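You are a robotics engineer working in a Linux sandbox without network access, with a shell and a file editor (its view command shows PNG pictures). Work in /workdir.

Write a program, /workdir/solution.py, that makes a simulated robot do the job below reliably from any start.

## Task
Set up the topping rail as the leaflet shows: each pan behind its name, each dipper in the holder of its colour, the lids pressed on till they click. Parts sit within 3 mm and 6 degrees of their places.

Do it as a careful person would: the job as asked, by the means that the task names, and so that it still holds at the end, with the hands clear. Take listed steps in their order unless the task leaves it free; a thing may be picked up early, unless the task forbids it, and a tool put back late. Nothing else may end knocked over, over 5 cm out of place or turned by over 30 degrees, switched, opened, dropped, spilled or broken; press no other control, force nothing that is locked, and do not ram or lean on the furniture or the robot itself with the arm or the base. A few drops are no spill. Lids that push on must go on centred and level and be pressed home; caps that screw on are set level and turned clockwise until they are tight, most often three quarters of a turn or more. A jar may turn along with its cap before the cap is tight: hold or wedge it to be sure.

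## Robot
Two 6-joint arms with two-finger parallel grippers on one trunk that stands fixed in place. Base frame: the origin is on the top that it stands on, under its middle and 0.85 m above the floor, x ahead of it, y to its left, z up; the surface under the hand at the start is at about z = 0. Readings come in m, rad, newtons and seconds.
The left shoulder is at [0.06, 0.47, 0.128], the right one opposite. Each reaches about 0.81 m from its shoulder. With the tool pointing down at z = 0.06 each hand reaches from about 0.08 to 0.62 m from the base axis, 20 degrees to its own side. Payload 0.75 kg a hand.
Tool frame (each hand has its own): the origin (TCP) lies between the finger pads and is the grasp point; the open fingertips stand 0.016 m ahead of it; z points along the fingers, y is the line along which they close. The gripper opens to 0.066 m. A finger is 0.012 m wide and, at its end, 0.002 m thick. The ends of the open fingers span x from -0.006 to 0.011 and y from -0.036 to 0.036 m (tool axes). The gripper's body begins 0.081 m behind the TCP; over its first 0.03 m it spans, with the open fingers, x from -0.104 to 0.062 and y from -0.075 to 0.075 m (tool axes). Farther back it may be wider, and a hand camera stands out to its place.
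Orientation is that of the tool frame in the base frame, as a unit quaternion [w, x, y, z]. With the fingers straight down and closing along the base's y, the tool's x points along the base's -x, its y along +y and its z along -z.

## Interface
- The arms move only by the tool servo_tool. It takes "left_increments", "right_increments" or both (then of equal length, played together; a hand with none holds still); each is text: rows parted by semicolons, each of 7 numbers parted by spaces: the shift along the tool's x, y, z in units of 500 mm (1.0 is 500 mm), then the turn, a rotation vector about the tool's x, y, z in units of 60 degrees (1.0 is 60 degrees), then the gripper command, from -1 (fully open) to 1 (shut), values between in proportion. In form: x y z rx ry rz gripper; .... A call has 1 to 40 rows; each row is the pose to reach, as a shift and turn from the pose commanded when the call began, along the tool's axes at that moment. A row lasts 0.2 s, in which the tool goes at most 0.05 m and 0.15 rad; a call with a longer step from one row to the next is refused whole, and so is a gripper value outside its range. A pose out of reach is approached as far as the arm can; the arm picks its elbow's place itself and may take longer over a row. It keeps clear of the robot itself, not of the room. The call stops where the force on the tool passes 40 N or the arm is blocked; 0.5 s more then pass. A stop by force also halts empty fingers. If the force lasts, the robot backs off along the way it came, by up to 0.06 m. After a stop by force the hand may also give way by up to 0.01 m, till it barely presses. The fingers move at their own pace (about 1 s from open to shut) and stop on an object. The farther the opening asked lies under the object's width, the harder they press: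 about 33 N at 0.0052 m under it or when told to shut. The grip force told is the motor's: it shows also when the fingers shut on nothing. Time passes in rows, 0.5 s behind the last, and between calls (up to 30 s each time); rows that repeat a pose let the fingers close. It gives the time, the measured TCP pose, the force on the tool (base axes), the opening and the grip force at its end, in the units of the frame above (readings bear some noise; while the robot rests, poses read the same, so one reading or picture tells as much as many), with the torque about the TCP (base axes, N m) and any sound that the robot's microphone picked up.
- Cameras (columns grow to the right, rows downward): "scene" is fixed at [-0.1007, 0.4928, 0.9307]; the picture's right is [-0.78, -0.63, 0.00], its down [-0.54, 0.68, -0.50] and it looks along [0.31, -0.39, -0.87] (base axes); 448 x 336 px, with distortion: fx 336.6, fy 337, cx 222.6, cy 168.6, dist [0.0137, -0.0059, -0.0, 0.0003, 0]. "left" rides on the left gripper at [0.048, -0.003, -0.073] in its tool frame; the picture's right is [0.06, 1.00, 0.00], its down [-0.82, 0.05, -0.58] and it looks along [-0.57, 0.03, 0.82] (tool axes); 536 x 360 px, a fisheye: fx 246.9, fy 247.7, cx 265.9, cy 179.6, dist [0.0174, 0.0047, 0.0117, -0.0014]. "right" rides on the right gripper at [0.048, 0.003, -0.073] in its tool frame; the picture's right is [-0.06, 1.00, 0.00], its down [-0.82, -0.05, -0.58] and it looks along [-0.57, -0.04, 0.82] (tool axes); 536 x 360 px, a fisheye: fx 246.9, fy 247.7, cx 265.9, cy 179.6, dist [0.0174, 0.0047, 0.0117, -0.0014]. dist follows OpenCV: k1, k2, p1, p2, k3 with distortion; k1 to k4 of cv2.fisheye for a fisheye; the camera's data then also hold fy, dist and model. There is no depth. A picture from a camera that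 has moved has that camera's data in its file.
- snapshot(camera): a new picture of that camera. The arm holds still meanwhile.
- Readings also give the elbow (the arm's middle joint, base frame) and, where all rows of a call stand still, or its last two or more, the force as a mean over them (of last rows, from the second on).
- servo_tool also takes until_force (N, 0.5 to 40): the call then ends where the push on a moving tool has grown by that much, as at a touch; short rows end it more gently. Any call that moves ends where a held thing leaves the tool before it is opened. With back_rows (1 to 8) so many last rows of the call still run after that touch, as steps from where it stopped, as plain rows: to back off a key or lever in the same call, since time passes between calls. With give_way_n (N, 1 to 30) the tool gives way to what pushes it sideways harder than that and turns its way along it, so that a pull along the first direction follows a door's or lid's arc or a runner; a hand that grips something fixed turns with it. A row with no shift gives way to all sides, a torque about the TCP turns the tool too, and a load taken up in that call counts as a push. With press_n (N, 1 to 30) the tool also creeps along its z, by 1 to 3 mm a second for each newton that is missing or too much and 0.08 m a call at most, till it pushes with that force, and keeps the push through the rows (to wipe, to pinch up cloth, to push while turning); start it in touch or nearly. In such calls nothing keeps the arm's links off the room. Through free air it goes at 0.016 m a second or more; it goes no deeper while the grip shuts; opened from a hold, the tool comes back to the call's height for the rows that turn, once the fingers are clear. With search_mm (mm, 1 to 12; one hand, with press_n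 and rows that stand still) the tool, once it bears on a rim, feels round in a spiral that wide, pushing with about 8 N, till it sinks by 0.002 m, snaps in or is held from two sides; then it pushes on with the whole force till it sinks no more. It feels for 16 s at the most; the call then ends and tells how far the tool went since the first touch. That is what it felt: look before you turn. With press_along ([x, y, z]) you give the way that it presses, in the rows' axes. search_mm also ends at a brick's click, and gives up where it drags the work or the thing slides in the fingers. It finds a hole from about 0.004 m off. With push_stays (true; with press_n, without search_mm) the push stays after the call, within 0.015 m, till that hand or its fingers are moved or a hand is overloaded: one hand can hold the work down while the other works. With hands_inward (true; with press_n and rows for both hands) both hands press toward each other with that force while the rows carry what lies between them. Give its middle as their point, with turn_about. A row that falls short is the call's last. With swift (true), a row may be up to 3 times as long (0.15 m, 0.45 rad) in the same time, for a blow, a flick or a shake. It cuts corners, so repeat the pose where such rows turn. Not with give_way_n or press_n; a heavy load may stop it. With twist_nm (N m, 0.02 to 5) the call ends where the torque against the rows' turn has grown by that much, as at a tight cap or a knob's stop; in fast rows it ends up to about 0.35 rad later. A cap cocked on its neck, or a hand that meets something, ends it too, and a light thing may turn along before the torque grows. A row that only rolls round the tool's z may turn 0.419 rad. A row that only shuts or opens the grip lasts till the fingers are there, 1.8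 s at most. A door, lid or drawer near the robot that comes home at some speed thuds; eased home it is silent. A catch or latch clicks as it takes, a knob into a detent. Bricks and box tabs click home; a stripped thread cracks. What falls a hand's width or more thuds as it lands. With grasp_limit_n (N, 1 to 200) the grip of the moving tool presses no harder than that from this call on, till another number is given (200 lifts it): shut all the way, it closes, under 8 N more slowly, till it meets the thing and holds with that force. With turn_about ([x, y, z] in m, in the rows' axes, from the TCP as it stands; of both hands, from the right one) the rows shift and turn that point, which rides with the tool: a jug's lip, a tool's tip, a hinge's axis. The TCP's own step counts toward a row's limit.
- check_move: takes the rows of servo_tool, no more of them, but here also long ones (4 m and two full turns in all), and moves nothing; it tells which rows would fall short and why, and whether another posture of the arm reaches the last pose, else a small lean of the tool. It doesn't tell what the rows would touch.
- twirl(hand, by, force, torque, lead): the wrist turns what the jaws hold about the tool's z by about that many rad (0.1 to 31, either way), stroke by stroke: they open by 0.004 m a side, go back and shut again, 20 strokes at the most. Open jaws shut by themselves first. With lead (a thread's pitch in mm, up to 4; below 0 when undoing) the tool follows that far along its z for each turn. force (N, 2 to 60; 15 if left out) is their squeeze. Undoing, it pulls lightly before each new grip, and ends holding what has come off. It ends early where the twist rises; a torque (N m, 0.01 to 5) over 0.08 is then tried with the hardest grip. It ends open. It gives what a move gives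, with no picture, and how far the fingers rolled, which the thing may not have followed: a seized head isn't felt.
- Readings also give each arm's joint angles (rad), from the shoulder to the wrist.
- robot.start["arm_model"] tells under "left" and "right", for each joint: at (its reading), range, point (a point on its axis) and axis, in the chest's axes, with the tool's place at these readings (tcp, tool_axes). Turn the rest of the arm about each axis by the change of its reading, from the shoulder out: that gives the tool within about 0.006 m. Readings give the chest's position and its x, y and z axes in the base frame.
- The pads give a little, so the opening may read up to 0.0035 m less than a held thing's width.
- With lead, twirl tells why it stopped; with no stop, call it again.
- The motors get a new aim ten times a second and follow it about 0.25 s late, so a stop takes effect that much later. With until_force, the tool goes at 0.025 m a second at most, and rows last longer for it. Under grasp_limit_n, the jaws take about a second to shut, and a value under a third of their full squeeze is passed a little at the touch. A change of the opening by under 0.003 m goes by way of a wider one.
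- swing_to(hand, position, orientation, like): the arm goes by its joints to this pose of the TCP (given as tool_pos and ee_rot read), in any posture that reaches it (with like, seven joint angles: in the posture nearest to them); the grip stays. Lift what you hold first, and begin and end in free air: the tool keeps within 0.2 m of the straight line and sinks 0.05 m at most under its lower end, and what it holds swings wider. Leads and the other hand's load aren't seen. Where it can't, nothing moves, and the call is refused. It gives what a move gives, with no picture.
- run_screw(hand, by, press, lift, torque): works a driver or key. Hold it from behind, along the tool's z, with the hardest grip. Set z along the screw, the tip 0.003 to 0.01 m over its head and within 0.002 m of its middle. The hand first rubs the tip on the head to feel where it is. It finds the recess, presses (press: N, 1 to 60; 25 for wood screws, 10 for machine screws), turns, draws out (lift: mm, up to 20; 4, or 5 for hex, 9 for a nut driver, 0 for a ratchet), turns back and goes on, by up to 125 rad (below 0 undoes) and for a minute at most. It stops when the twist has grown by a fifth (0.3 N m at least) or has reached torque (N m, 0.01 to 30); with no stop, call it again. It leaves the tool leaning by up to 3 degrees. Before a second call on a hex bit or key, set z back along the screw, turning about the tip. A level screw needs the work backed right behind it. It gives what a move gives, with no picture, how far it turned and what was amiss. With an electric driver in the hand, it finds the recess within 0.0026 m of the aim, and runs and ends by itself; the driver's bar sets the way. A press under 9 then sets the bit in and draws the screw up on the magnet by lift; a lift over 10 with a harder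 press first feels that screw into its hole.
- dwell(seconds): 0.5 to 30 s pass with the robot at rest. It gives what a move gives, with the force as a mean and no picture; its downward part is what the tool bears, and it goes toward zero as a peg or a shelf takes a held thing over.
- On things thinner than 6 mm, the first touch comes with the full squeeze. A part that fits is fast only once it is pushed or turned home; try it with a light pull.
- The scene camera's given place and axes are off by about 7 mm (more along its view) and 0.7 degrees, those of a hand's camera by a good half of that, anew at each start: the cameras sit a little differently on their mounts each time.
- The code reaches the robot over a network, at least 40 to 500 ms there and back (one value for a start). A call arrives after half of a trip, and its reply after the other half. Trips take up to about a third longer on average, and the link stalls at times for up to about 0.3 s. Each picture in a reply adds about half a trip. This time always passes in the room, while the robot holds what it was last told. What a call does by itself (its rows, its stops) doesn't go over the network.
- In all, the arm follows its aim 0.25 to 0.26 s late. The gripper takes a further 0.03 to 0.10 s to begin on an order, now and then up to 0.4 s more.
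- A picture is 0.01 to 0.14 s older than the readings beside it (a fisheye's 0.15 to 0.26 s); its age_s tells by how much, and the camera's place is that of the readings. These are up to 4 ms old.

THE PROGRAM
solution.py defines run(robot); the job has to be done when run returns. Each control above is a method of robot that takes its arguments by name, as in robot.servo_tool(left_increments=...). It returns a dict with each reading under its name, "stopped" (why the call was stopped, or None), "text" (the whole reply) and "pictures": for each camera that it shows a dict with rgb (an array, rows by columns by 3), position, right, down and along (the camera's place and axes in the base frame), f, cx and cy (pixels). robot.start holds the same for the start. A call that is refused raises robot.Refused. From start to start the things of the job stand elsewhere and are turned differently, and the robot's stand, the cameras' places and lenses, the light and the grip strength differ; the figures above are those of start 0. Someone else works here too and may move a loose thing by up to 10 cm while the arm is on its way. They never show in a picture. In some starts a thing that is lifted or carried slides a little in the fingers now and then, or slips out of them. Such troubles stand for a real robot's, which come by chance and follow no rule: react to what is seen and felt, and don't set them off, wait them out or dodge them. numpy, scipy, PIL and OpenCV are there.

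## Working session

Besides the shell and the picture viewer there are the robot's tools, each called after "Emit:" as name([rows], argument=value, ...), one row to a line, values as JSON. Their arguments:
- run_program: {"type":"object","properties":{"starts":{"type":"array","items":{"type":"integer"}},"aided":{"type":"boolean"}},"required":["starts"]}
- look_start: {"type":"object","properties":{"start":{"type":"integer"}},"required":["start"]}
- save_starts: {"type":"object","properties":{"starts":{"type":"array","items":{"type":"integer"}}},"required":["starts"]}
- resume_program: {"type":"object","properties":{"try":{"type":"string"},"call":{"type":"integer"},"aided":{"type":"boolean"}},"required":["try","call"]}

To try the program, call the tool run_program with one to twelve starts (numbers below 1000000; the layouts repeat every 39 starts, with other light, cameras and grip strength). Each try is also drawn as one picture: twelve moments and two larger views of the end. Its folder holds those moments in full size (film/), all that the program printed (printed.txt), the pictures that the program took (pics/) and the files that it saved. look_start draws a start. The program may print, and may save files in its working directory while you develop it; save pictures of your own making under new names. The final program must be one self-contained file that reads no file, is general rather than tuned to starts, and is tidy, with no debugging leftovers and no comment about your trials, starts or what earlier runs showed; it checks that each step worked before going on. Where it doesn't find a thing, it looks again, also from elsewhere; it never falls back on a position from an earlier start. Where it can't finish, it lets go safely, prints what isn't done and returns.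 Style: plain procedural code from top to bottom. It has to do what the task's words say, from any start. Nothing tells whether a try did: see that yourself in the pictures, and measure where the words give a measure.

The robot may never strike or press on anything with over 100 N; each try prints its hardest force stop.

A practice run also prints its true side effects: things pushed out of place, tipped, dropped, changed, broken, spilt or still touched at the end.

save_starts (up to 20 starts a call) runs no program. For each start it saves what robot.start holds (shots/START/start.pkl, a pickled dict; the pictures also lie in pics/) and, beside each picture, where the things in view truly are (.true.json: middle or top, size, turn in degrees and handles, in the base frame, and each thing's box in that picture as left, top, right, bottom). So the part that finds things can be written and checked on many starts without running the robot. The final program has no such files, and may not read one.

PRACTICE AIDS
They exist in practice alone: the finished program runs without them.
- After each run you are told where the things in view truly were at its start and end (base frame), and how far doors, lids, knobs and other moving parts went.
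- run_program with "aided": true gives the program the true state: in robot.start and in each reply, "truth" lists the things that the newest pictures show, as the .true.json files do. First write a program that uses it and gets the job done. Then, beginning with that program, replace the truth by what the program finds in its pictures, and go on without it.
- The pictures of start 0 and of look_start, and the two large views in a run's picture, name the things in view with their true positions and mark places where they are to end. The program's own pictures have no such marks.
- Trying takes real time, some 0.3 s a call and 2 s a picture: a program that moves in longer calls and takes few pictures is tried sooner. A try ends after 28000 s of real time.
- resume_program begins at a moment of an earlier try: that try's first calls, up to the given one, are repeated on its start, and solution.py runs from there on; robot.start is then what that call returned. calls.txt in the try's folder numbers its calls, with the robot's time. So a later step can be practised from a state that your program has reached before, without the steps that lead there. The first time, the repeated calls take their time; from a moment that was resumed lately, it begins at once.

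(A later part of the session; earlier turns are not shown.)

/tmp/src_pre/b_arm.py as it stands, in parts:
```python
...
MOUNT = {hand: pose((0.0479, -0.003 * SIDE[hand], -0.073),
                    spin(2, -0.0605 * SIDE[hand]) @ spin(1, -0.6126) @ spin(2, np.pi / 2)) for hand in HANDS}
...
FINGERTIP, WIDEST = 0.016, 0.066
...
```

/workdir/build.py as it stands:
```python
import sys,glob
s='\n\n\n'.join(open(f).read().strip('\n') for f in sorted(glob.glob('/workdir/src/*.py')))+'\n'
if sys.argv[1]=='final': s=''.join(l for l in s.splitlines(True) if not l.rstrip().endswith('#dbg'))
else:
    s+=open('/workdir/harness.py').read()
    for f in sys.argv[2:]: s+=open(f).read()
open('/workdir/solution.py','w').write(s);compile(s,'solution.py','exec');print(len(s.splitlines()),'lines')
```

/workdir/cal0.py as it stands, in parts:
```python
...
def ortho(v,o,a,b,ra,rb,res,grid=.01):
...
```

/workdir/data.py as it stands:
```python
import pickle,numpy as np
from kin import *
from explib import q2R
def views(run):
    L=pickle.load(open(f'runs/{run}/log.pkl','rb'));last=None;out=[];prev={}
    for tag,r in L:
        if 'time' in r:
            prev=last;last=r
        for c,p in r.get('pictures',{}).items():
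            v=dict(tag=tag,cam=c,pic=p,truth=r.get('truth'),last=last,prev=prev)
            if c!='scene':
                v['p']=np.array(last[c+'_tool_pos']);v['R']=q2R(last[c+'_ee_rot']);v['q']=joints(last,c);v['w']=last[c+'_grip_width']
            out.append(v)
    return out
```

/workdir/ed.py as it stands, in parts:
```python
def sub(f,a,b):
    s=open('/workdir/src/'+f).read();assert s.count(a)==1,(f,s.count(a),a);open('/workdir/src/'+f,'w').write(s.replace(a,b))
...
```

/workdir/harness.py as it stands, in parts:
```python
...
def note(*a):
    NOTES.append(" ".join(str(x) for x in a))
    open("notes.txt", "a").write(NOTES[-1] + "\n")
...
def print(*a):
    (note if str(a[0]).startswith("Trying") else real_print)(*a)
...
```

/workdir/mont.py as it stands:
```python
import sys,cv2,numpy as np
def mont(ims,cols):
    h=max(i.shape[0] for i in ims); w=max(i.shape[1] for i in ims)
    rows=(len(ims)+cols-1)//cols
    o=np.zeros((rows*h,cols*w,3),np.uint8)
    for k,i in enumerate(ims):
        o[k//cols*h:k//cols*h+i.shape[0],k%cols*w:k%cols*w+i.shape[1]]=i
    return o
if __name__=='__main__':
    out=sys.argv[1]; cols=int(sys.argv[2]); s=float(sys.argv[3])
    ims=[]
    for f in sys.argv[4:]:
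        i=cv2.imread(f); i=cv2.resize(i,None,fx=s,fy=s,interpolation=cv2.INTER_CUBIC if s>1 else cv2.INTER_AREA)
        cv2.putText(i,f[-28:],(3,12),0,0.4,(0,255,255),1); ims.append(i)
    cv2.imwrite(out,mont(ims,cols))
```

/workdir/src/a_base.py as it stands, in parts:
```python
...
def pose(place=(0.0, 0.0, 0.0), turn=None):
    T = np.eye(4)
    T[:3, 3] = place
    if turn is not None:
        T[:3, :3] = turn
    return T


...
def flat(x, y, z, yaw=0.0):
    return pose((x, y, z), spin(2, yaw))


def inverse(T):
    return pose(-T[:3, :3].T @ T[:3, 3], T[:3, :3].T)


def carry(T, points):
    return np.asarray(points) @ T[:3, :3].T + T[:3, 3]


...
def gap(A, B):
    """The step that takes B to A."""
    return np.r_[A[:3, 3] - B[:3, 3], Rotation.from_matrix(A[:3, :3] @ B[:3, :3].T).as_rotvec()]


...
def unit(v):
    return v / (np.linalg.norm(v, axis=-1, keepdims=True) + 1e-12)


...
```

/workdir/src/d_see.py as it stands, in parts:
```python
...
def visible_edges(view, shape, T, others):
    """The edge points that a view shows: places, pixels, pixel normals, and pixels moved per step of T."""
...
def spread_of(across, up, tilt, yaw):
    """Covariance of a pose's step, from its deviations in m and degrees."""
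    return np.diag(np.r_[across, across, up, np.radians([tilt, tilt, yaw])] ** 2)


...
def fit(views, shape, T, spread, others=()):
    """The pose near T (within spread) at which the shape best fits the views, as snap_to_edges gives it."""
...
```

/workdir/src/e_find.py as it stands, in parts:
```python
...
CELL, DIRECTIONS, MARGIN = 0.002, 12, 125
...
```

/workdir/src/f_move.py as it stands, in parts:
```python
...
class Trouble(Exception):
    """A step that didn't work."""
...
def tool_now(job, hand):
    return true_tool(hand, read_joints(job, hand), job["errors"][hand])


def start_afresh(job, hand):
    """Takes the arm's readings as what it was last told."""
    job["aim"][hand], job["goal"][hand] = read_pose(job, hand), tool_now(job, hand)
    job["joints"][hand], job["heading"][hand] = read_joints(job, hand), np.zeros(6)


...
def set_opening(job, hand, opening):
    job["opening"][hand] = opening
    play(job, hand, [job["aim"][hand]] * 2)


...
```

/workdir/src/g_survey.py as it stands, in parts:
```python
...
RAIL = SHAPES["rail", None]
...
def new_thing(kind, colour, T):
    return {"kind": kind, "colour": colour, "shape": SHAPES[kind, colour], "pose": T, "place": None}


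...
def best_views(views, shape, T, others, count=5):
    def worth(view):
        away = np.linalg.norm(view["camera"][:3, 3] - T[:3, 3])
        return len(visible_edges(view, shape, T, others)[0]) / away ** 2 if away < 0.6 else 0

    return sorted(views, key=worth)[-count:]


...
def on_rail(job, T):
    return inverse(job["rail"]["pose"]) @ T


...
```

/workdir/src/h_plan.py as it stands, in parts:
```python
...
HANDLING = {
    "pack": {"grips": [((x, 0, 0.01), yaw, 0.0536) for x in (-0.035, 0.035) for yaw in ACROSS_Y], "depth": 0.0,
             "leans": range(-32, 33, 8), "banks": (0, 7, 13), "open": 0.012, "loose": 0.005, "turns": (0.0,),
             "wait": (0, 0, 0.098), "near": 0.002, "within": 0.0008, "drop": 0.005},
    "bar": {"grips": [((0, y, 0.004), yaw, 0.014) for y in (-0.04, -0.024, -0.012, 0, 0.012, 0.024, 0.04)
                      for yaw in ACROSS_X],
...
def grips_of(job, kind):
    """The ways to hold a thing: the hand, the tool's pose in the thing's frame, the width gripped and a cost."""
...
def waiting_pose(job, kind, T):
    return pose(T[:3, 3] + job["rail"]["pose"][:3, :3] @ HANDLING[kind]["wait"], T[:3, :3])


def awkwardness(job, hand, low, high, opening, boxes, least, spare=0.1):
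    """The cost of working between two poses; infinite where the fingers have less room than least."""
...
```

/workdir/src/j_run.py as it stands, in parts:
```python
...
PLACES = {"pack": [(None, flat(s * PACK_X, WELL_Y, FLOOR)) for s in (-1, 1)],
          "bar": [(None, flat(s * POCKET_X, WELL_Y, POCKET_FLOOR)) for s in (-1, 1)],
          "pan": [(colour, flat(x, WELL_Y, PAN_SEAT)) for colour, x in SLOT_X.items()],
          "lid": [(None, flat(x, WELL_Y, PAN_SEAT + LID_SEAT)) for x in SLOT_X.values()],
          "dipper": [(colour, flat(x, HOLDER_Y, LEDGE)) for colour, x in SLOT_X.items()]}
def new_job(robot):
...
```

View /workdir/v/a.png

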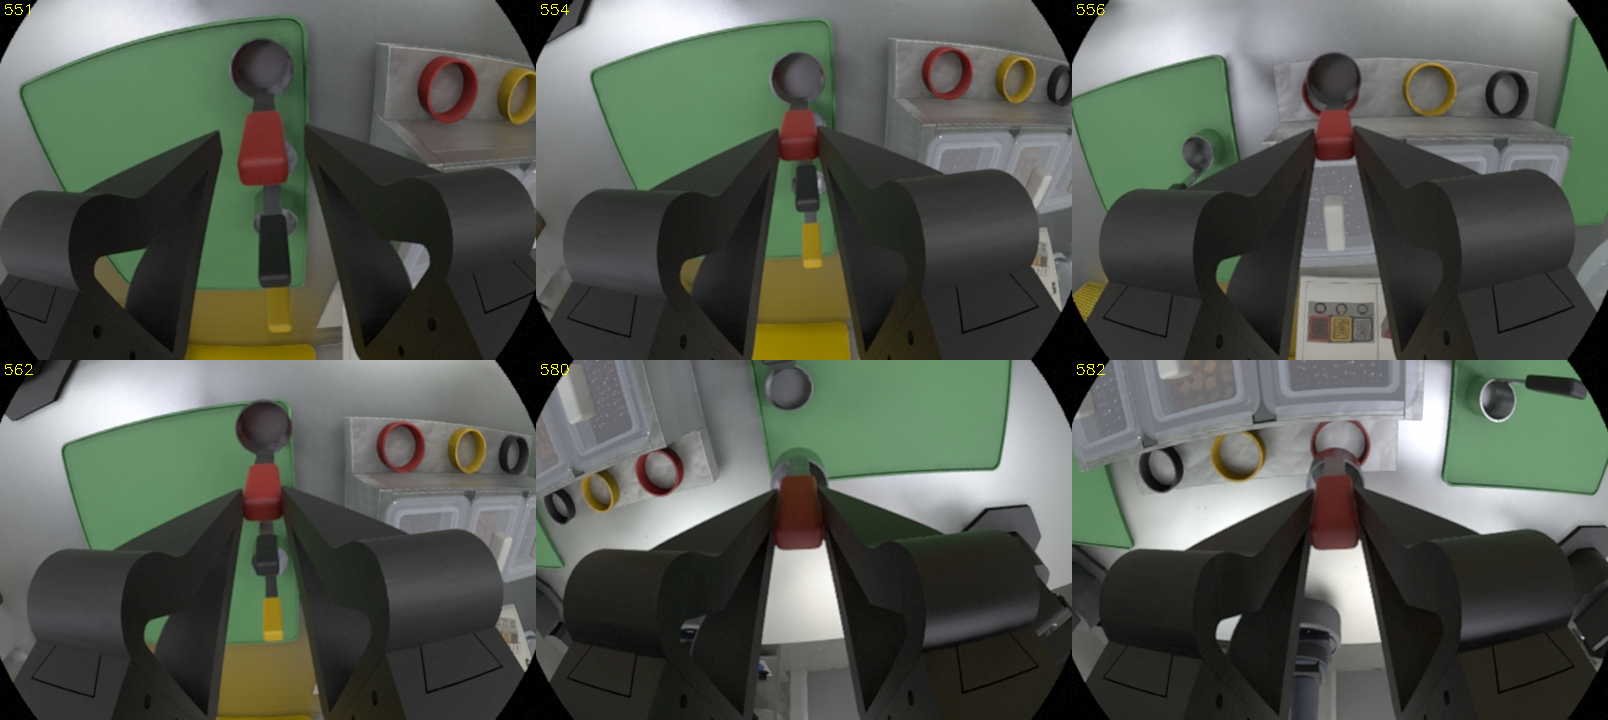

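```bash
cd /workdir; cat leaf.py; ls v | head -30
```

```text
from cal0 import *;from mont import mont
from scipy.optimize import minimize
from scipy.ndimage import map_coordinates
V=views('006_start0')
n=np.array([.0-.891,0.016,.454]);u=np.array([-.017,-1,0]);w=np.cross(n,u)
L,Li,yb,ybi,yf,yfi,H,zl,yl=.1405,.129,.088,.0757,-.0334,-.0213,.085,.022,-.088
def pts(E): return np.vstack([np.array(a)+(np.array(b)-a)*np.linspace(.05,.95,40)[:,None] for a,b in E])
def pr(x,P): q=np.c_[P,np.ones(len(P))]@np.r_[x,1].reshape(3,4).T;return q[:,:2]/q[:,2:]
ims=[]
for i,y0,sh,panel in ((3,.10,(0,0),2),(5,.10,(-1,-1),2),(7,0.0,None,3)):
    im=np.uint8(np.mean([ortho(V[k],np.array([.559+.51*.17,y0,.17]),u,-w,(-.06,.06),(-.045,.045),.00015,0) for k in (i,i+1)],0))
    g=np.log(im.astype(np.float32).max(2)+5);rid=lambda s:cv2.GaussianBlur(g,(0,0),s*2)-cv2.GaussianBlur(g,(0,0),s)
    E=[([-L,yf,H],[L,yf,H]),([-L,yf,H],[-L,yb,H]),([L,yf,H],[L,yb,H]),([-L,yf,H],[-L,yf,zl]),([L,yf,H],[L,yf,zl]),([L,yb,H],[L,yb,0]),([-L,yl,zl],[L,yl,zl]),([-L,yl,0],[L,yl,0]),([-L,yl,zl],[-L,yf,zl]),([L,yl,zl],[L,yf,zl]),([L,yl,0],[L,yb,0]),([-L,yl,0],[-L,yl,zl]),([L,yl,0],[L,yl,zl]),([.11,yb,H],[L,yb,H]),([-L,yf,zl],[L,yf,zl])]
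    P=pts(E);x0=np.array([1645,615,-30,380,384,-1062,-1333,357,0,0,0.]);sc=np.array([100,100,100,10,100,100,100,10,.1,.1,.1])
    score=lambda R,uv:-map_coordinates(R,uv[:,::-1].T,order=1,mode='nearest').mean()*100
    R=rid(4);b=min(((score(R,pr(x0,P)+[a,c]),a,c) for a in range(-80,80,3) for c in range(-60,60,3)));x=x0.copy();x[3]+=b[1];x[7]+=b[2]
    for s in (5,3,2): R=rid(s);x=x+sc*minimize(lambda d:score(R,pr(x+d*sc,P)),np.zeros(11),method='BFGS',options=dict(eps=1e-2)).x
    def pack(c,l,z,y=.0272,h=.027): 
        a,b=c-l,c+l;return [([a,y-h,z],[b,y-h,z]),([a,y+h,z],[b,y+h,z]),([a,y-h,z],[a,y+h,z]),([b,y-h,z],[b,y+h,z]),([a,y-h,z-.022],[b,y-h,z-.022]),([a,y-h,z],[a,y-h,z-.022]),([b,y-h,z],[b,y-h,z-.022])]
    if panel==2:
        f=lambda p:pts(pack(p[0],p[2],p[3])+pack(p[1],p[2],p[3]))
        z=min(np.arange(.08,.15,.001),key=lambda z:score(R,pr(x,f([-.063,.063,.055,z]))))
        p=minimize(lambda p:score(R,pr(x,f(p/1e3))),[-63,63,55,z*1e3],method='Nelder-Mead').x;print(p);Q=f(p/1e3)
    else:
        Q=pts([pack(c,.055,.028)[k] for c in (-.063,.063) for k in (1,2,3)])
    for a in pr(x,np.vstack([P[::3],Q[::3]])): cv2.circle(im,tuple(np.int32(np.round(a))),1,(0,255,0),-1)
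    ims.append(im[50:530,50:720])
cv2.imwrite('v/b.png',mont(ims[::2],2))
019_start39.txt
019_start42.txt
019_start50.txt
019_start53.txt
019_start58.txt
019_start67.txt
020_start108.txt
020_start46.txt
020_start79.txt
020_start80.txt
020_start83.txt
020_start90.txt
020_start94.txt
020_start98.txt
021_start121.txt
021_start123.txt
021_start125.txt
021_start126.txt
021_start127.txt
021_start130.txt
021_start132.txt
021_start134.txt
021_start135.txt
021_start138.txt
021_start139.txt
021_start140.txt
023_start150.txt
a.png
b.png
c.png
```

```bash
cd /workdir && export OMP_NUM_THREADS=1 OPENBLAS_NUM_THREADS=1 && cat > y2.py <<'E'
from cal0 import *
V=views('006_start0')
n=np.array([.0-.891,0.016,.454]);u=np.array([-.017,-1,0]);w=np.cross(n,u)
from mont import mont
ims=[np.uint8(ortho(V[k],np.array([.559+.51*.14,-0.0,.14]),u,-w,(-.23,.23),(-.17,.17),.0005,0)) for k in (3,7)]
cv2.imwrite('v/b.png',mont(ims,2))
E
python y2.py
```

```text
(no output)
```

View /workdir/v/b.png

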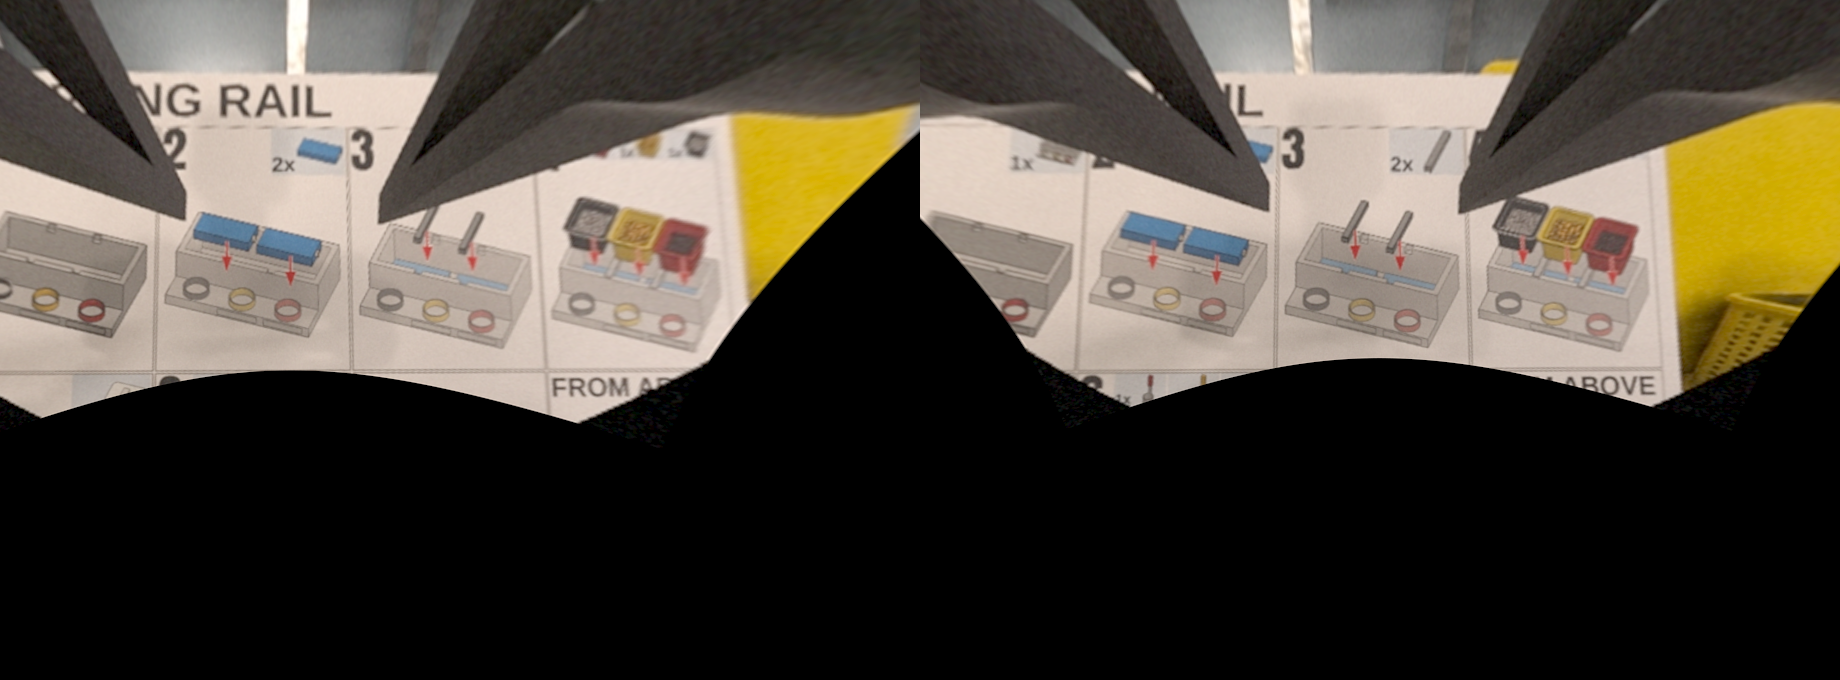

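```bash
cd /workdir && export OMP_NUM_THREADS=1 OPENBLAS_NUM_THREADS=1 && cat > y3.py <<'E'
from lib import *
job=new_job(type('R',(),{'start':{}}));job['rail']=new_thing('rail',None,flat(.33,0,0,-1.57));rail=job['rail']['pose']
def frac(hand,T):
    sight=unit(carry(inverse(T@MOUNT[hand])@rail,RAIL['edges'][:,:3]))
    return np.mean(sight[:,2]>0.75)
for kind in HANDLING:
    R={}
    for g in grips_of(job,kind):
        for colour,pl in PLACES[kind]:
            for turn in HANDLING[kind]['turns']:
                T=rail@pl@flat(0,0,0,turn)@g['tool']
                k=(round(np.degrees(g['name'][3])) if kind=='dipper' else 0,round(np.degrees(g['name'][4])))
                R.setdefault(k,[]).append(round(100*frac(g['hand'],waiting_pose(job,kind,T))))
    print(kind,{k:(min(x),max(x)) for k,x in R.items()})
E
python y3.py; grep -n "def search_rail" -A14 src/g_survey.py; grep -n "def costs_on_rail" -A14 src/h_plan.py; grep -n "def tool_for" -A12 src/i_work.py
```

```text
pack {(0, -32): (52, 81), (0, -24): (46, 84), (0, -16): (39, 91), (0, -8): (36, 100), (0, 0): (34, 99), (0, 8): (29, 95), (0, 16): (27, 91), (0, 24): (23, 86), (0, 32): (20, 82)}
bar {(0, -36): (53, 80), (0, -24): (27, 85), (0, -12): (22, 86), (0, 0): (19, 85), (0, 12): (18, 83), (0, 24): (16, 80), (0, 36): (14, 77)}
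pan {(0, -30): (65, 95), (0, -20): (58, 92), (0, -10): (43, 87), (0, 0): (31, 78), (0, 10): (23, 69), (0, 20): (21, 66), (0, 30): (18, 63)}
lid {(0, -36): (65, 94), (0, -24): (54, 91), (0, -12): (44, 100), (0, 0): (30, 99), (0, 12): (23, 89), (0, 24): (21, 78), (0, 36): (16, 70)}
dipper {(90, -20): (71, 99), (90, -10): (71, 100), (90, 0): (68, 97), (90, 15): (58, 77), (90, 30): (42, 52), (90, 45): (31, 38), (90, 60): (22, 24), (-90, -20): (54, 66), (-90, -10): (49, 61), (-90, 0): (43, 57), (-90, 15): (33, 44), (-90, 30): (13, 17), (-90, 45): (0, 0), (-90, 60): (0, 0), (0, -20): (52, 90), (0, -10): (43, 95), (0, 0): (35, 93), (0, 15): (30, 84), (0, 30): (18, 73), (0, 45): (8, 63), (0, 60): (3, 50), (180, -20): (52, 90), (180, -10): (43, 95), (180, 0): (35, 93), (180, 15): (30, 84), (180, 30): (18, 73), (180, 45): (8, 63), (180, 60): (3, 50), (90, 47): (33, 41), (90, 62): (26, 30)}
269:def search_rail(job, views):
270-    """Finds the rail anew after it was shifted. Tells whether the views show it."""
271-    rail, fits = job["rail"], []
272-    yaws = np.degrees(yaw_of(rail["pose"])) + np.arange(-30, 31, 1.5)
273-    others = [solid for thing in job["things"] if thing is not rail and not is_on_rail(job, thing)
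274-              for solid in solids_of(thing["shape"], thing["pose"])]
275-    for _, T in candidates(views, RAIL["marks"], [], {}, 3, yaws, 0.0):
276-        fits.append(fit(best_views(views, RAIL, T, others), RAIL, T, spread_of(0.004, 0.0007, 0.15, 1.5), others))
277-    T, _, share = max(fits, key=lambda found: found[2])
278-    note("search rail", [round(f[2], 2) for f in fits], gap(T, rail["pose"]) * 1e3) #dbg
279-    if share > 0.56:
280-        move_rail(job, T)
281-    return share > 0.56
282-
283-
128:def costs_on_rail(job, kind, place, grips, but):
129-    """For each grip (rows) and each turn of the thing (columns), the cost of setting it into a place."""
130-    boxes, turns = {hand: obstacles(job, hand, but) for hand in HANDS}, HANDLING[kind]["turns"]
131-    costs = np.full((len(grips), len(turns)), np.inf)
132-    for (i, grip), (j, turn) in product(enumerate(grips), enumerate(turns)):
133-        hand, opening = grip["hand"], grip["loose"]
134-        seat = job["rail"]["pose"] @ place @ flat(0, 0, 0, turn)
135-        if kind == "pack" or strain(job, hand, seat @ grip["tool"]) < np.inf:
136-            T = release_pose(kind, seat, grip["tool"], opening, boxes[hand])
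137-            costs[i, j] = (awkwardness(job, hand, T, waiting_pose(job, kind, T), opening, boxes[hand], 0.0009)
138-                           + 20 * (T - seat @ grip["tool"])[2, 3] + grip["cost"])
139-    return costs
140-
141-
142-def free_spots(job, thing):
239:def tool_for(job, hand, seat):
240-    """The tool's pose for letting the held thing go at a seat (given in the rail's frame)."""
241-    thing = job["held"][hand]
242-    kind, opening = thing["kind"], thing["grip"]["loose"]
243-    T = release_pose(kind, job["rail"]["pose"] @ seat, inverse(thing["in_hand"]), opening,
244-                     obstacles(dict(job, things=[job["rail"]]), hand))
245-    boxes = obstacles(job, hand, thing)
246-    if awkwardness(job, hand, T, waiting_pose(job, kind, T), opening, boxes, -0.001, 0.0) == np.inf:
247-        raise Trouble(f"the {kind} can't be set in with this grip")
248-    return T
249-
250-
251-def line_up(job, hand, seat):
```

```bash
cd /workdir && export OMP_NUM_THREADS=1 OPENBLAS_NUM_THREADS=1 && python - <<'E'
from ed import *
sub('h_plan.py','''def costs_on_rail(job, kind, place, grips, but):''','''def faces_rail(job, hand, T):
    """Whether the hand's camera has enough of the rail before it to measure it, with the tool at T."""
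    sights = unit(carry(inverse(T @ MOUNT[hand]) @ job["rail"]["pose"], RAIL["edges"][:, :3]))
    return np.mean(sights[:, 2] > 0.75) > 0.1


def costs_on_rail(job, kind, place, grips, but):''')
sub('h_plan.py','''            costs[i, j] = (awkwardness(job, hand, T, waiting_pose(job, kind, T), opening, boxes[hand], 0.0009)
                           + 20 * (T - seat @ grip["tool"])[2, 3] + grip["cost"])
''','''            waiting = waiting_pose(job, kind, T)
            if faces_rail(job, hand, waiting):
                costs[i, j] = (awkwardness(job, hand, T, waiting, opening, boxes[hand], 0.0009)
                               + 20 * (T - seat @ grip["tool"])[2, 3] + grip["cost"])
''')
sub('g_survey.py','''        fits.append(fit(best_views(views, RAIL, T, others), RAIL, T, spread_of(0.004, 0.0007, 0.15, 1.5), others))
    T, _, share = max(fits, key=lambda found: found[2])
''','''        best = best_views(views, RAIL, T, others)
        if sum(len(visible_edges(view, RAIL, T, others)[0]) for view in best) > 150:
            fits.append(fit(best, RAIL, T, spread_of(0.004, 0.0007, 0.15, 1.5), others))
    T, _, share = max(fits, key=lambda found: found[2], default=(rail["pose"], None, 0.0))
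''')
E
cat plantest.py
```

```text
from lib import *
import json,lib
lib.VERB=False
WAYS=[]
lib.note=lambda *a:WAYS.append('%.2f'%a[3]) if a[0]=='way' else None
lib.forget=lambda *a:None
lib.in_reach=lambda *a:True
lib.park=lambda job,h:job['goal'].__setitem__(h,PARKED[h])
def layout(n):
    things=[];trays=np.zeros((len(MAP_X)+2*MARGIN,len(MAP_Y)+2*MARGIN),bool)
    X,Y=np.meshgrid(MAP_X,MAP_Y,indexing='ij')
    for f in glob.glob(f'shots/{n}/pics/*.true.json'):
        for t in json.load(open(f))['things']:
            k=key_of(t)
            if 'topping tray' in t['name']:
                P=carry(inverse(flat(*t['centre'],np.radians(t['yaw']))),np.stack([X,Y,0*X],-1))
                trays[MARGIN:-MARGIN,MARGIN:-MARGIN]|=(abs(P[...,0])<.135)&(abs(P[...,1])<.155)
            if k is None: continue
            T=truth_pose(t)
            if k[0]=='dipper': k=('dipper',list(SLOT_X)[(n+sum(o['kind']=='dipper' for o in things))%3])
            if all(np.linalg.norm(T[:2,3]-o['pose'][:2,3])>.005 for o in things): things.append(new_thing(*k,T))
    job={'errors':{h:np.zeros(17) for h in HANDS},'things':things,'held':{h:None for h in HANDS},'trays':trays,'failures':{},'lost':[],'goal':dict(PARKED)}
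    job['rail']=[t for t in things if t['kind']=='rail'][0]
    if not any(t['kind']=='leaflet' for t in things):
        x=max([.53]+[carry(t['pose'],t['shape']['hull'])[:,0].max()+.03 for t in things if -.15<t['pose'][1,3]<.28])
        things.append(new_thing('leaflet',None,flat(x,.07,0,-np.pi/2)))
    return job
def play_through(job):
    out=[]
    for kind in PLACES:
        todo=[t for t in job['things'] if t['kind']==kind];places=[{'colour':c,'pose':T} for c,T in PLACES[kind]]
        s=kind+':'
        for _ in range(7):
            if not todo: break
            try: t,g,bank,place,T=plan_move(job,todo,places)
            except Trouble as e: s+=' FAIL';break
            h=g['hand'];boxes=obstacles(job,h,t)
            if place: T=job['rail']['pose']@T;b=waiting_pose(job,kind,release_pose(kind,T,g['tool'],g["loose"],boxes))
            else: b=raised(T@g['tool'],LOOK_HEIGHT)
            job['goal'][h]=b;t['pose']=T
            w3=find_way(job,h,b,PARKED[h],obstacles(job,h),g["loose"])
            s+=' %s%d'%(h[0],round(np.degrees(np.arccos(-g['tool'][2,2]))))+('b%d'%round(np.degrees(bank)) if bank else '')+(' NOWAY' if w3 is None else '')
            if place: todo=[o for o in todo if o is not t];places=[p for p in places if p is not place]
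            else: s+='>(%d,%d)'%(T[0,3]*100,T[1,3]*100)
        out.append(s+(' LOOP' if todo and 'FAIL' not in s else ''))
    return ' | '.join(out)
if __name__=='__main__':
  for n in eval(sys.argv[1]):
    job=layout(n);t0=time.time();print(n,play_through(job),'%.0fs'%(time.time()-t0),len(job['failures']),WAYS[:4],flush=True);WAYS.clear()
```

```bash
cd /workdir && export OMP_NUM_THREADS=1 OPENBLAS_NUM_THREADS=1 && python - <<'E'
s=open('plantest.py').read()
s=s.replace("'trays':trays,","'trays':CELL*cv2.distanceTransform(np.uint8(~trays),cv2.DIST_L2,5),'in_vain':[],")
open('plantest.py','w').write(s)
E
(timeout 560 python plantest.py "range(0,39,2)" > p0.txt 2>&1 &); timeout 560 python plantest.py "range(1,39,2)" > p1.txt 2>&1; sleep 15; cat p0.txt p1.txt | sort -n | sed 's/\[.*//' 
```

```text
0 pack: r16 l16b-13 | bar: l36 r36 | pan: l0 l10 l0>(13,0) r0 | lid: r0 r24 r36 | dipper: r0 r10 r30 24s 0 
1 pack: l8 l32 | bar: r0 r24b-10 | pan: l0 l10 l30 | lid: r0 r12 r24 | dipper: r20 r20 r0>(11,0) l10 22s 0 
2 pack: l16 l32 | bar: r12 r12>(13,0) l0 | pan: l10 l10 l0>(13,0) r10 | lid: r12 r24 r0>(13,0) l0 | dipper: r0 r20 l45 31s 0 
3 pack: r8 l8 | bar: r0 r0b20 | pan: l10 l0>(13,0) r0 l0>(13,0) r0 | lid: r0 r0 r0 | dipper: r0 r0 r10 21s 0 
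4 pack: l16 r8 | bar: l12 r24 | pan: l0 l10 l0>(13,0) r10 | lid: r0 r24 r0>(13,0) l0 | dipper: r0 r10 r30 27s 0 
5 pack: l16 l24 | bar: l0 r12 | pan: l0 l10 l30 | lid: r0 r24 r0>(13,0) l0 | dipper: r0 r20 r0>(11,0) l0 25s 0 
6 pack: r16b-7 l8 | bar: r0 l12 | pan: l0 l30 l0>(13,0) r0 | lid: r0 r12 r36 | dipper: r0 r0 r20 27s 0 
7 pack: l16 l0>(13,0) r16 | bar: r0 r12 | pan: l0 l30 l0>(13,0) r0 | lid: r0 r0 r12 | dipper: r0 r0 r10 32s 0 
8 pack: r16 r16b7 | bar: r0 r0 | pan: l20 l0>(13,0) r0 l0>(13,0) r0 | lid: r0 r0 r12 | dipper: r0 r0 r0 34s 0 
9 pack: r16 r8 | bar: r0 r0b-20 | pan: l30 l0>(13,0) r0 l0>(13,0) r0 | lid: r0 r0 r12 | dipper: r0 r0 r0 33s 0 
10 pack: r24 l8 | bar: r0 r36 | pan: l20 l0>(13,0) r10 l0>(13,0) r0 | lid: r0 r0 r24 | dipper: r0 r0 r10 32s 0 
11 pack: l24 l8 | bar: r0 r36 | pan: l0 l20 l10>(13,0) r0 | lid: r0 r12 r36 | dipper: r10 r30 r0>(11,0) l0 42s 0 
12 pack: l8 l0>(13,0) r16 | bar: r0 r12 | pan: l10 l0>(13,0) r0 l10>(13,0) r0 | lid: r0 r0 r24 | dipper: r0 r0 r10 41s 0 
13 pack: l8 r8b-7 | bar: r0 r36 | pan: l10 l0>(13,0) r0 l0>(13,0) r0 | lid: r0 r0 r24 | dipper: r0 r0 r10 35s 0 
14 pack: r8 l32 | bar: r0 r36 | pan: l20 l0>(13,0) r10 l0>(13,0) r0 | lid: r12 r0 r24 | dipper: r0 r0 r20 36s 0 
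15 pack: l8 r8 | bar: l0 r12 | pan: l0 l10 l0>(13,0) r10 | lid: r0 r24 r12>(13,0) l0 | dipper: r0 r10 r30 33s 0 
16 pack: r8b7 r8b-7 | bar: r0 r12 | pan: l20 l0>(13,0) r0 l0>(13,0) r0 | lid: r0 r0 r12 | dipper: r0 r0 r0 34s 0 
17 pack: l16 r8 | bar: r12 r36 | pan: l0 l10 l0>(13,0) r0 | lid: r12 r24 r36 | dipper: r0 r10 r30 29s 0 
18 pack: l16 r8 | bar: l0 r12 | pan: l0 l10 l10>(13,0) r0 | lid: r0 r24 r12>(13,0) l0 | dipper: r0 r10 r30 30s 0 
19 pack: l8 r24b7 | bar: r12 r0b-15 | pan: l10 l10 l30 | lid: r0 r12 r24 | dipper: r20 r20 r0>(13,0) l10 47s 0 
20 pack: l16 r24b-7 | bar: l0 r12 | pan: l0 l10 l0>(13,0) r0 | lid: r0 r24 r0>(13,0) l0 | dipper: r0 r10 r30 31s 0 
21 pack: r8 l8 | bar: r12 l12 | pan: l0 l0 l30 | lid: r0 r24 r36 | dipper: r0 r10 r30 27s 0 
22 pack: r16 l8 | bar: r12 r0 | pan: l10 l0>(13,0) r0 l0>(13,0) r0 | lid: r0 r0 r24 | dipper: r0 r0 r10 31s 0 
23 pack: l16 r16b-7 | bar: r12 l36b15 | pan: l0 l0 l30 | lid: r0 r24 r36 | dipper: r0 r10 r30 32s 0 
24 pack: r24 l8 | bar: r0 r12 | pan: l10 l0>(13,0) r0 l0>(13,0) r0 | lid: r0 r0 r24 | dipper: r0 r0 r10 26s 0 
25 pack: r8 l8 | bar: r0 r12 | pan: l10 l0>(13,0) r10 l0>(13,0) r0 | lid: r0 r12 r24 | dipper: r0 r0 r10 25s 0 
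26 pack: r8 l8 | bar: r0 r36 | pan: l10 l0>(13,0) r0 l0>(13,0) r0 | lid: r0 r0 r24 | dipper: r0 r0 r10 32s 0 
27 pack: l8 r8b-7 | bar: r12 r36 | pan: l0 l30 l0>(13,0) r0 | lid: r0 r24 r36 | dipper: r0 r10 r20 29s 0 
28 pack: l16b7 r24 | bar: r0b-20 r24b-20 | pan: l0 l10 l30 | lid: r0 r0 r0 | dipper: r0 r0 r0 42s 0 
29 pack: l16 r8 | bar: r12 l24b15 | pan: l0 l10 l10>(13,0) r10 | lid: r12 r24 r12>(13,0) l0 | dipper: r0 r20 r0>(11,0) l0 32s 0 
30 pack: r24b-7 l8 | bar: l12 r12 | pan: l0 l10 l10>(13,0) r10 | lid: r12 r24 r0>(13,0) l0 | dipper: r0 r20 l45 28s 0 
31 pack: r8 l8 | bar: r0 l12 | pan: l10 l30 l0>(13,0) r0 | lid: r0 r12 r36 | dipper: r0 r0 r20 26s 0 
32 pack: l16 r16 | bar: r0 r36 | pan: l0 l20 l0>(13,0) r0 | lid: r0 r12 r24 | dipper: r0 r0 r20 26s 0 
33 pack: r8b-7 r8 | bar: r0 r12 | pan: l20 l0>(13,0) r0 l0>(13,0) r0 | lid: r0 r0 r0 | dipper: r0 r0 r0 30s 0 
34 pack: l16 r16b7 | bar: r12 l36b-10 | pan: l0 l10 l0>(13,0) r10 | lid: r0 r24 r0>(13,0) l0 | dipper: r0 r10 r30 26s 0 
35 pack: l16 r16 | bar: r36 r12 | pan: l0 l10 l0>(13,0) r0 | lid: r0 r24 r36 | dipper: r0 r10 r30 21s 0 
```

```bash
cd /workdir && grep -l "left the tool" runs/*/notes.txt runs/*/printed.txt 2>/dev/null | while read f; do echo $f; grep -n -B3 "left the tool" $f | cut -c1-170 | head -8; done; sed -n 160,170p runs/025_start171/calls.txt; cat p0.txt p1.txt | sort -n | tail -3 | sed 's/\[.*//'
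```

```text
runs/014_start46/notes.txt
358-right_finger_force: 0.0
359-right_joint angles: [-0.017, -0.494, 0.0, 1.908, 0.0, 1.754, -0.007]
360-right_elbow: [-0.03, -0.4679,
361:TROUBLE the left arm was stopped (stopped in row 4 (left hand): the held thing left the tool; the commanded pose is now the measured one)
--
383-    ~~~~^^^^^^^^^^^^^^^^^
384-  File "solution.py", line 743, in play
385-    raise Trouble(f"the {hand} arm was stopped ({stopped})")
runs/015_start46/notes.txt
328-right_finger_force: 0.0
329-right_joint angles: [-0.021, -0.494, 0.0, 1.913, 0.005, 1.752, -0.005]
330-right_elbow: [-0.03, -0.4
331:TROUBLE 320 the left arm was stopped (stopped in row 10 (left hand): the held thing left the tool; the commanded pose is now the measured one)
--
585-    ~~~~^^^^^^^^^^^^^^^^^
586-  File "solution.py", line 745, in play
587-    raise Trouble(f"the {hand} arm was stopped ({stopped})")
runs/021_start126/notes.txt
256-  down [ 0.3 -0.4  0.1  4.4 -1.6 -5.5]
257-locate bar 296 0.53 [  0.7  -0.8  -0.1  -0.5   0.6 -21.7] [ 376.6 -254.6   70.1]
258-shut 0.0141 22.2
259:STOP 298 right stopped in row 11 (right hand): the held thing left the tool; the commanded pose is now the measured one []
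260:TROUBLE 298 the right arm was stopped: stopped in row 11 (right hand): the held thing left the tool; the commanded pose is now the measured one
261:Trying again, as the right arm was stopped: stopped in row 11 (right hand): the held thing left the tool; the commanded pose is now the measured one.
--
323-  down [-0.7 -0.4 -0.9 -0.7  2.8 -4.9]
runs/021_start132/notes.txt
122-  down [-0.2  0.1  1.4  2.8 -1.2  3.6]
123-locate pack 126 0.85 [-0.1 -0.3 -0.  -1.2  2.5 -0.2] [144.5  97.9  -0.4]
124-shut 0.0534 26.1
125:STOP 128 right stopped in row 10 (right hand): the held thing left the tool; the commanded pose is now the measured one []
126:TROUBLE 128 the right arm was stopped: stopped in row 10 (right hand): the held thing left the tool; the commanded pose is now the measured one
127:Trying again, as the right arm was stopped: stopped in row 10 (right hand): the held thing left the tool; the commanded pose is now the measured one.
--
226-locate bar 243 0.84 [-0.1  0.  -0.2  0.4  0.4  3.3] [133.9 -49.3  -0. ]
runs/014_start46/printed.txt
1:TROUBLE the left arm was stopped (stopped in row 4 (left hand): the held thing left the tool; the commanded pose is now the measured one)
--
3-    ~~~~^^^^^^^^^^^^^^^^^
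4-  File "solution.py", line 743, in play
5-    raise Trouble(f"the {hand} arm was stopped ({stopped})")
6:<run_path>.Trouble: the left arm was stopped (stopped in row 4 (left hand): the held thing left the tool; the commanded pose is now the measured one)
runs/015_start46/printed.txt
2-    ~~~~^^^^^^^^^^^^^^^^^
3-  File "solution.py", line 745, in play
4-    raise Trouble(f"the {hand} arm was stopped ({stopped})")
5:<run_path>.Trouble: the left arm was stopped (stopped in row 10 (left hand): the held thing left the tool; the commanded pose is now the measured one)
runs/024_start165/printed.txt
1:Trying again, as the right arm was stopped: stopped in row 10 (right hand): the held thing left the tool; the commanded pose is now the measured one.
runs/025_start171/printed.txt
1-Trying again, as the pack isn't where it was.
2:Trying again, as the right arm was stopped: stopped in row 10 (right hand): the held thing left the tool; the commanded pose is now the measured one.
runs/025_start173/printed.txt
1:Trying again, as the left arm was stopped: stopped in row 9 (left hand): the held thing left the tool; the commanded pose is now the measured one.
runs/025_start176/printed.txt
1:Trying again, as the left arm was stopped: stopped in row 8 (left hand): the held thing left the tool; the commanded pose is now the measured one.
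160 380.1 s servo_tool
161 380.2 s snapshot
162 382.4 s servo_tool
163 385.6 s servo_tool
164 385.6 s snapshot
165 388.3 s servo_tool
166 393.0 s servo_tool
167 395.6 s servo_tool
168 400.2 s servo_tool
169 403.4 s servo_tool
170 403.5 s snapshot
33 pack: r8b-7 r8 | bar: r0 r12 | pan: l20 l0>(13,0) r0 l0>(13,0) r0 | lid: r0 r0 r0 | dipper: r0 r0 r0 30s 0 
34 pack: l16 r16b7 | bar: r12 l36b-10 | pan: l0 l10 l0>(13,0) r10 | lid: r0 r24 r0>(13,0) l0 | dipper: r0 r10 r30 26s 0 
35 pack: l16 r16 | bar: r36 r12 | pan: l0 l10 l0>(13,0) r0 | lid: r0 r24 r36 | dipper: r0 r10 r30 21s 0 
```

```bash
cd /workdir && export OMP_NUM_THREADS=1 OPENBLAS_NUM_THREADS=1 && cat > exp7.py <<'E'

# deliberate drop in transit, to practise the recovery
DROP = {}
real_follow, real_go, real_do_step = follow, go, do_step
def go(job, hand, goal):
    DROP["going"] = True
    try: return real_go(job, hand, goal)
    finally: DROP["going"] = False
def follow(job, hand, way):
    if "kind" not in DROP:
        rng = np.random.default_rng(int(abs(np.sum(job["robot"].start["left_joint angles"]) * 1e4 + job["rail"]["pose"][0, 3] * 1e6)))
        DROP.update(kind=rng.choice(["pack", "pack", "bar"]), nth=int(rng.integers(2)), share=min(1.0, rng.uniform(0.4, 1.1)), done=False)
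    held = job["held"][hand]
    if DROP["going"] and held and held["kind"] == DROP["kind"] and not DROP["done"]:
        if DROP["nth"] == 0:
            DROP["done"] = True
            real_follow(job, hand, way[:max(1, int(DROP["share"] * (len(way) - 3)))])
            note("DROP", job["robot"].count, DROP, gap(on_rail(job, tool_now(job, hand) @ held["in_hand"]), pose()) * [1e3, 1e3, 1e3, 57, 57, 57])
            set_opening(job, hand, min(WIDEST, held["grip"]["width"] + 0.008)); set_opening(job, hand, 0.0)
            start_afresh(job, hand)
            raise Trouble("it was dropped for practice")
        DROP["nth"] -= 1
    real_follow(job, hand, way)
def do_step(job, kind):
    if DROP.get("done"): return False
    ok = real_do_step(job, kind); note("RESULT", kind, ok, job["robot"].count)
    return ok
E
python build.py dev exp7.py; cat summ.py
```

```text
2113 lines
import sys,glob,pickle,re
from lib import *
def final_errors(L):
    """last true pose of each part in the rail frame"""
    return
for f in sorted(glob.glob('runs/%s_*/notes.txt'%sys.argv[1])):
    T=open(f).read().splitlines();out=[]
    for l in T:
        w=l.split()
        if not w: continue
        if w[0]=='MOVE': out.append('|%s%s@%s'%(w[1][:3],w[2][0].upper(),w[4]))
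        elif w[0] in('DOUBT','RETRY','MISPLACED','SLID','REACH','FORGET','STOP'): out.append(w[0][:5]+(':'+w[1][:3] if w[0]=='FORGET' else ''))
        elif w[0]=='TROUBLE': out.append('[%s]'%' '.join(w[1:])[:60].replace('the ',''))
        elif w[0]=='drag' and out[-1]!='drag': out.append('drag')
        elif w[0]=='Traceback': out.append('CRASH')
    print(f[9:-10],' '.join(out)[:int(sys.argv[2]) if len(sys.argv)>2 else 900],T[-1][:26])
```

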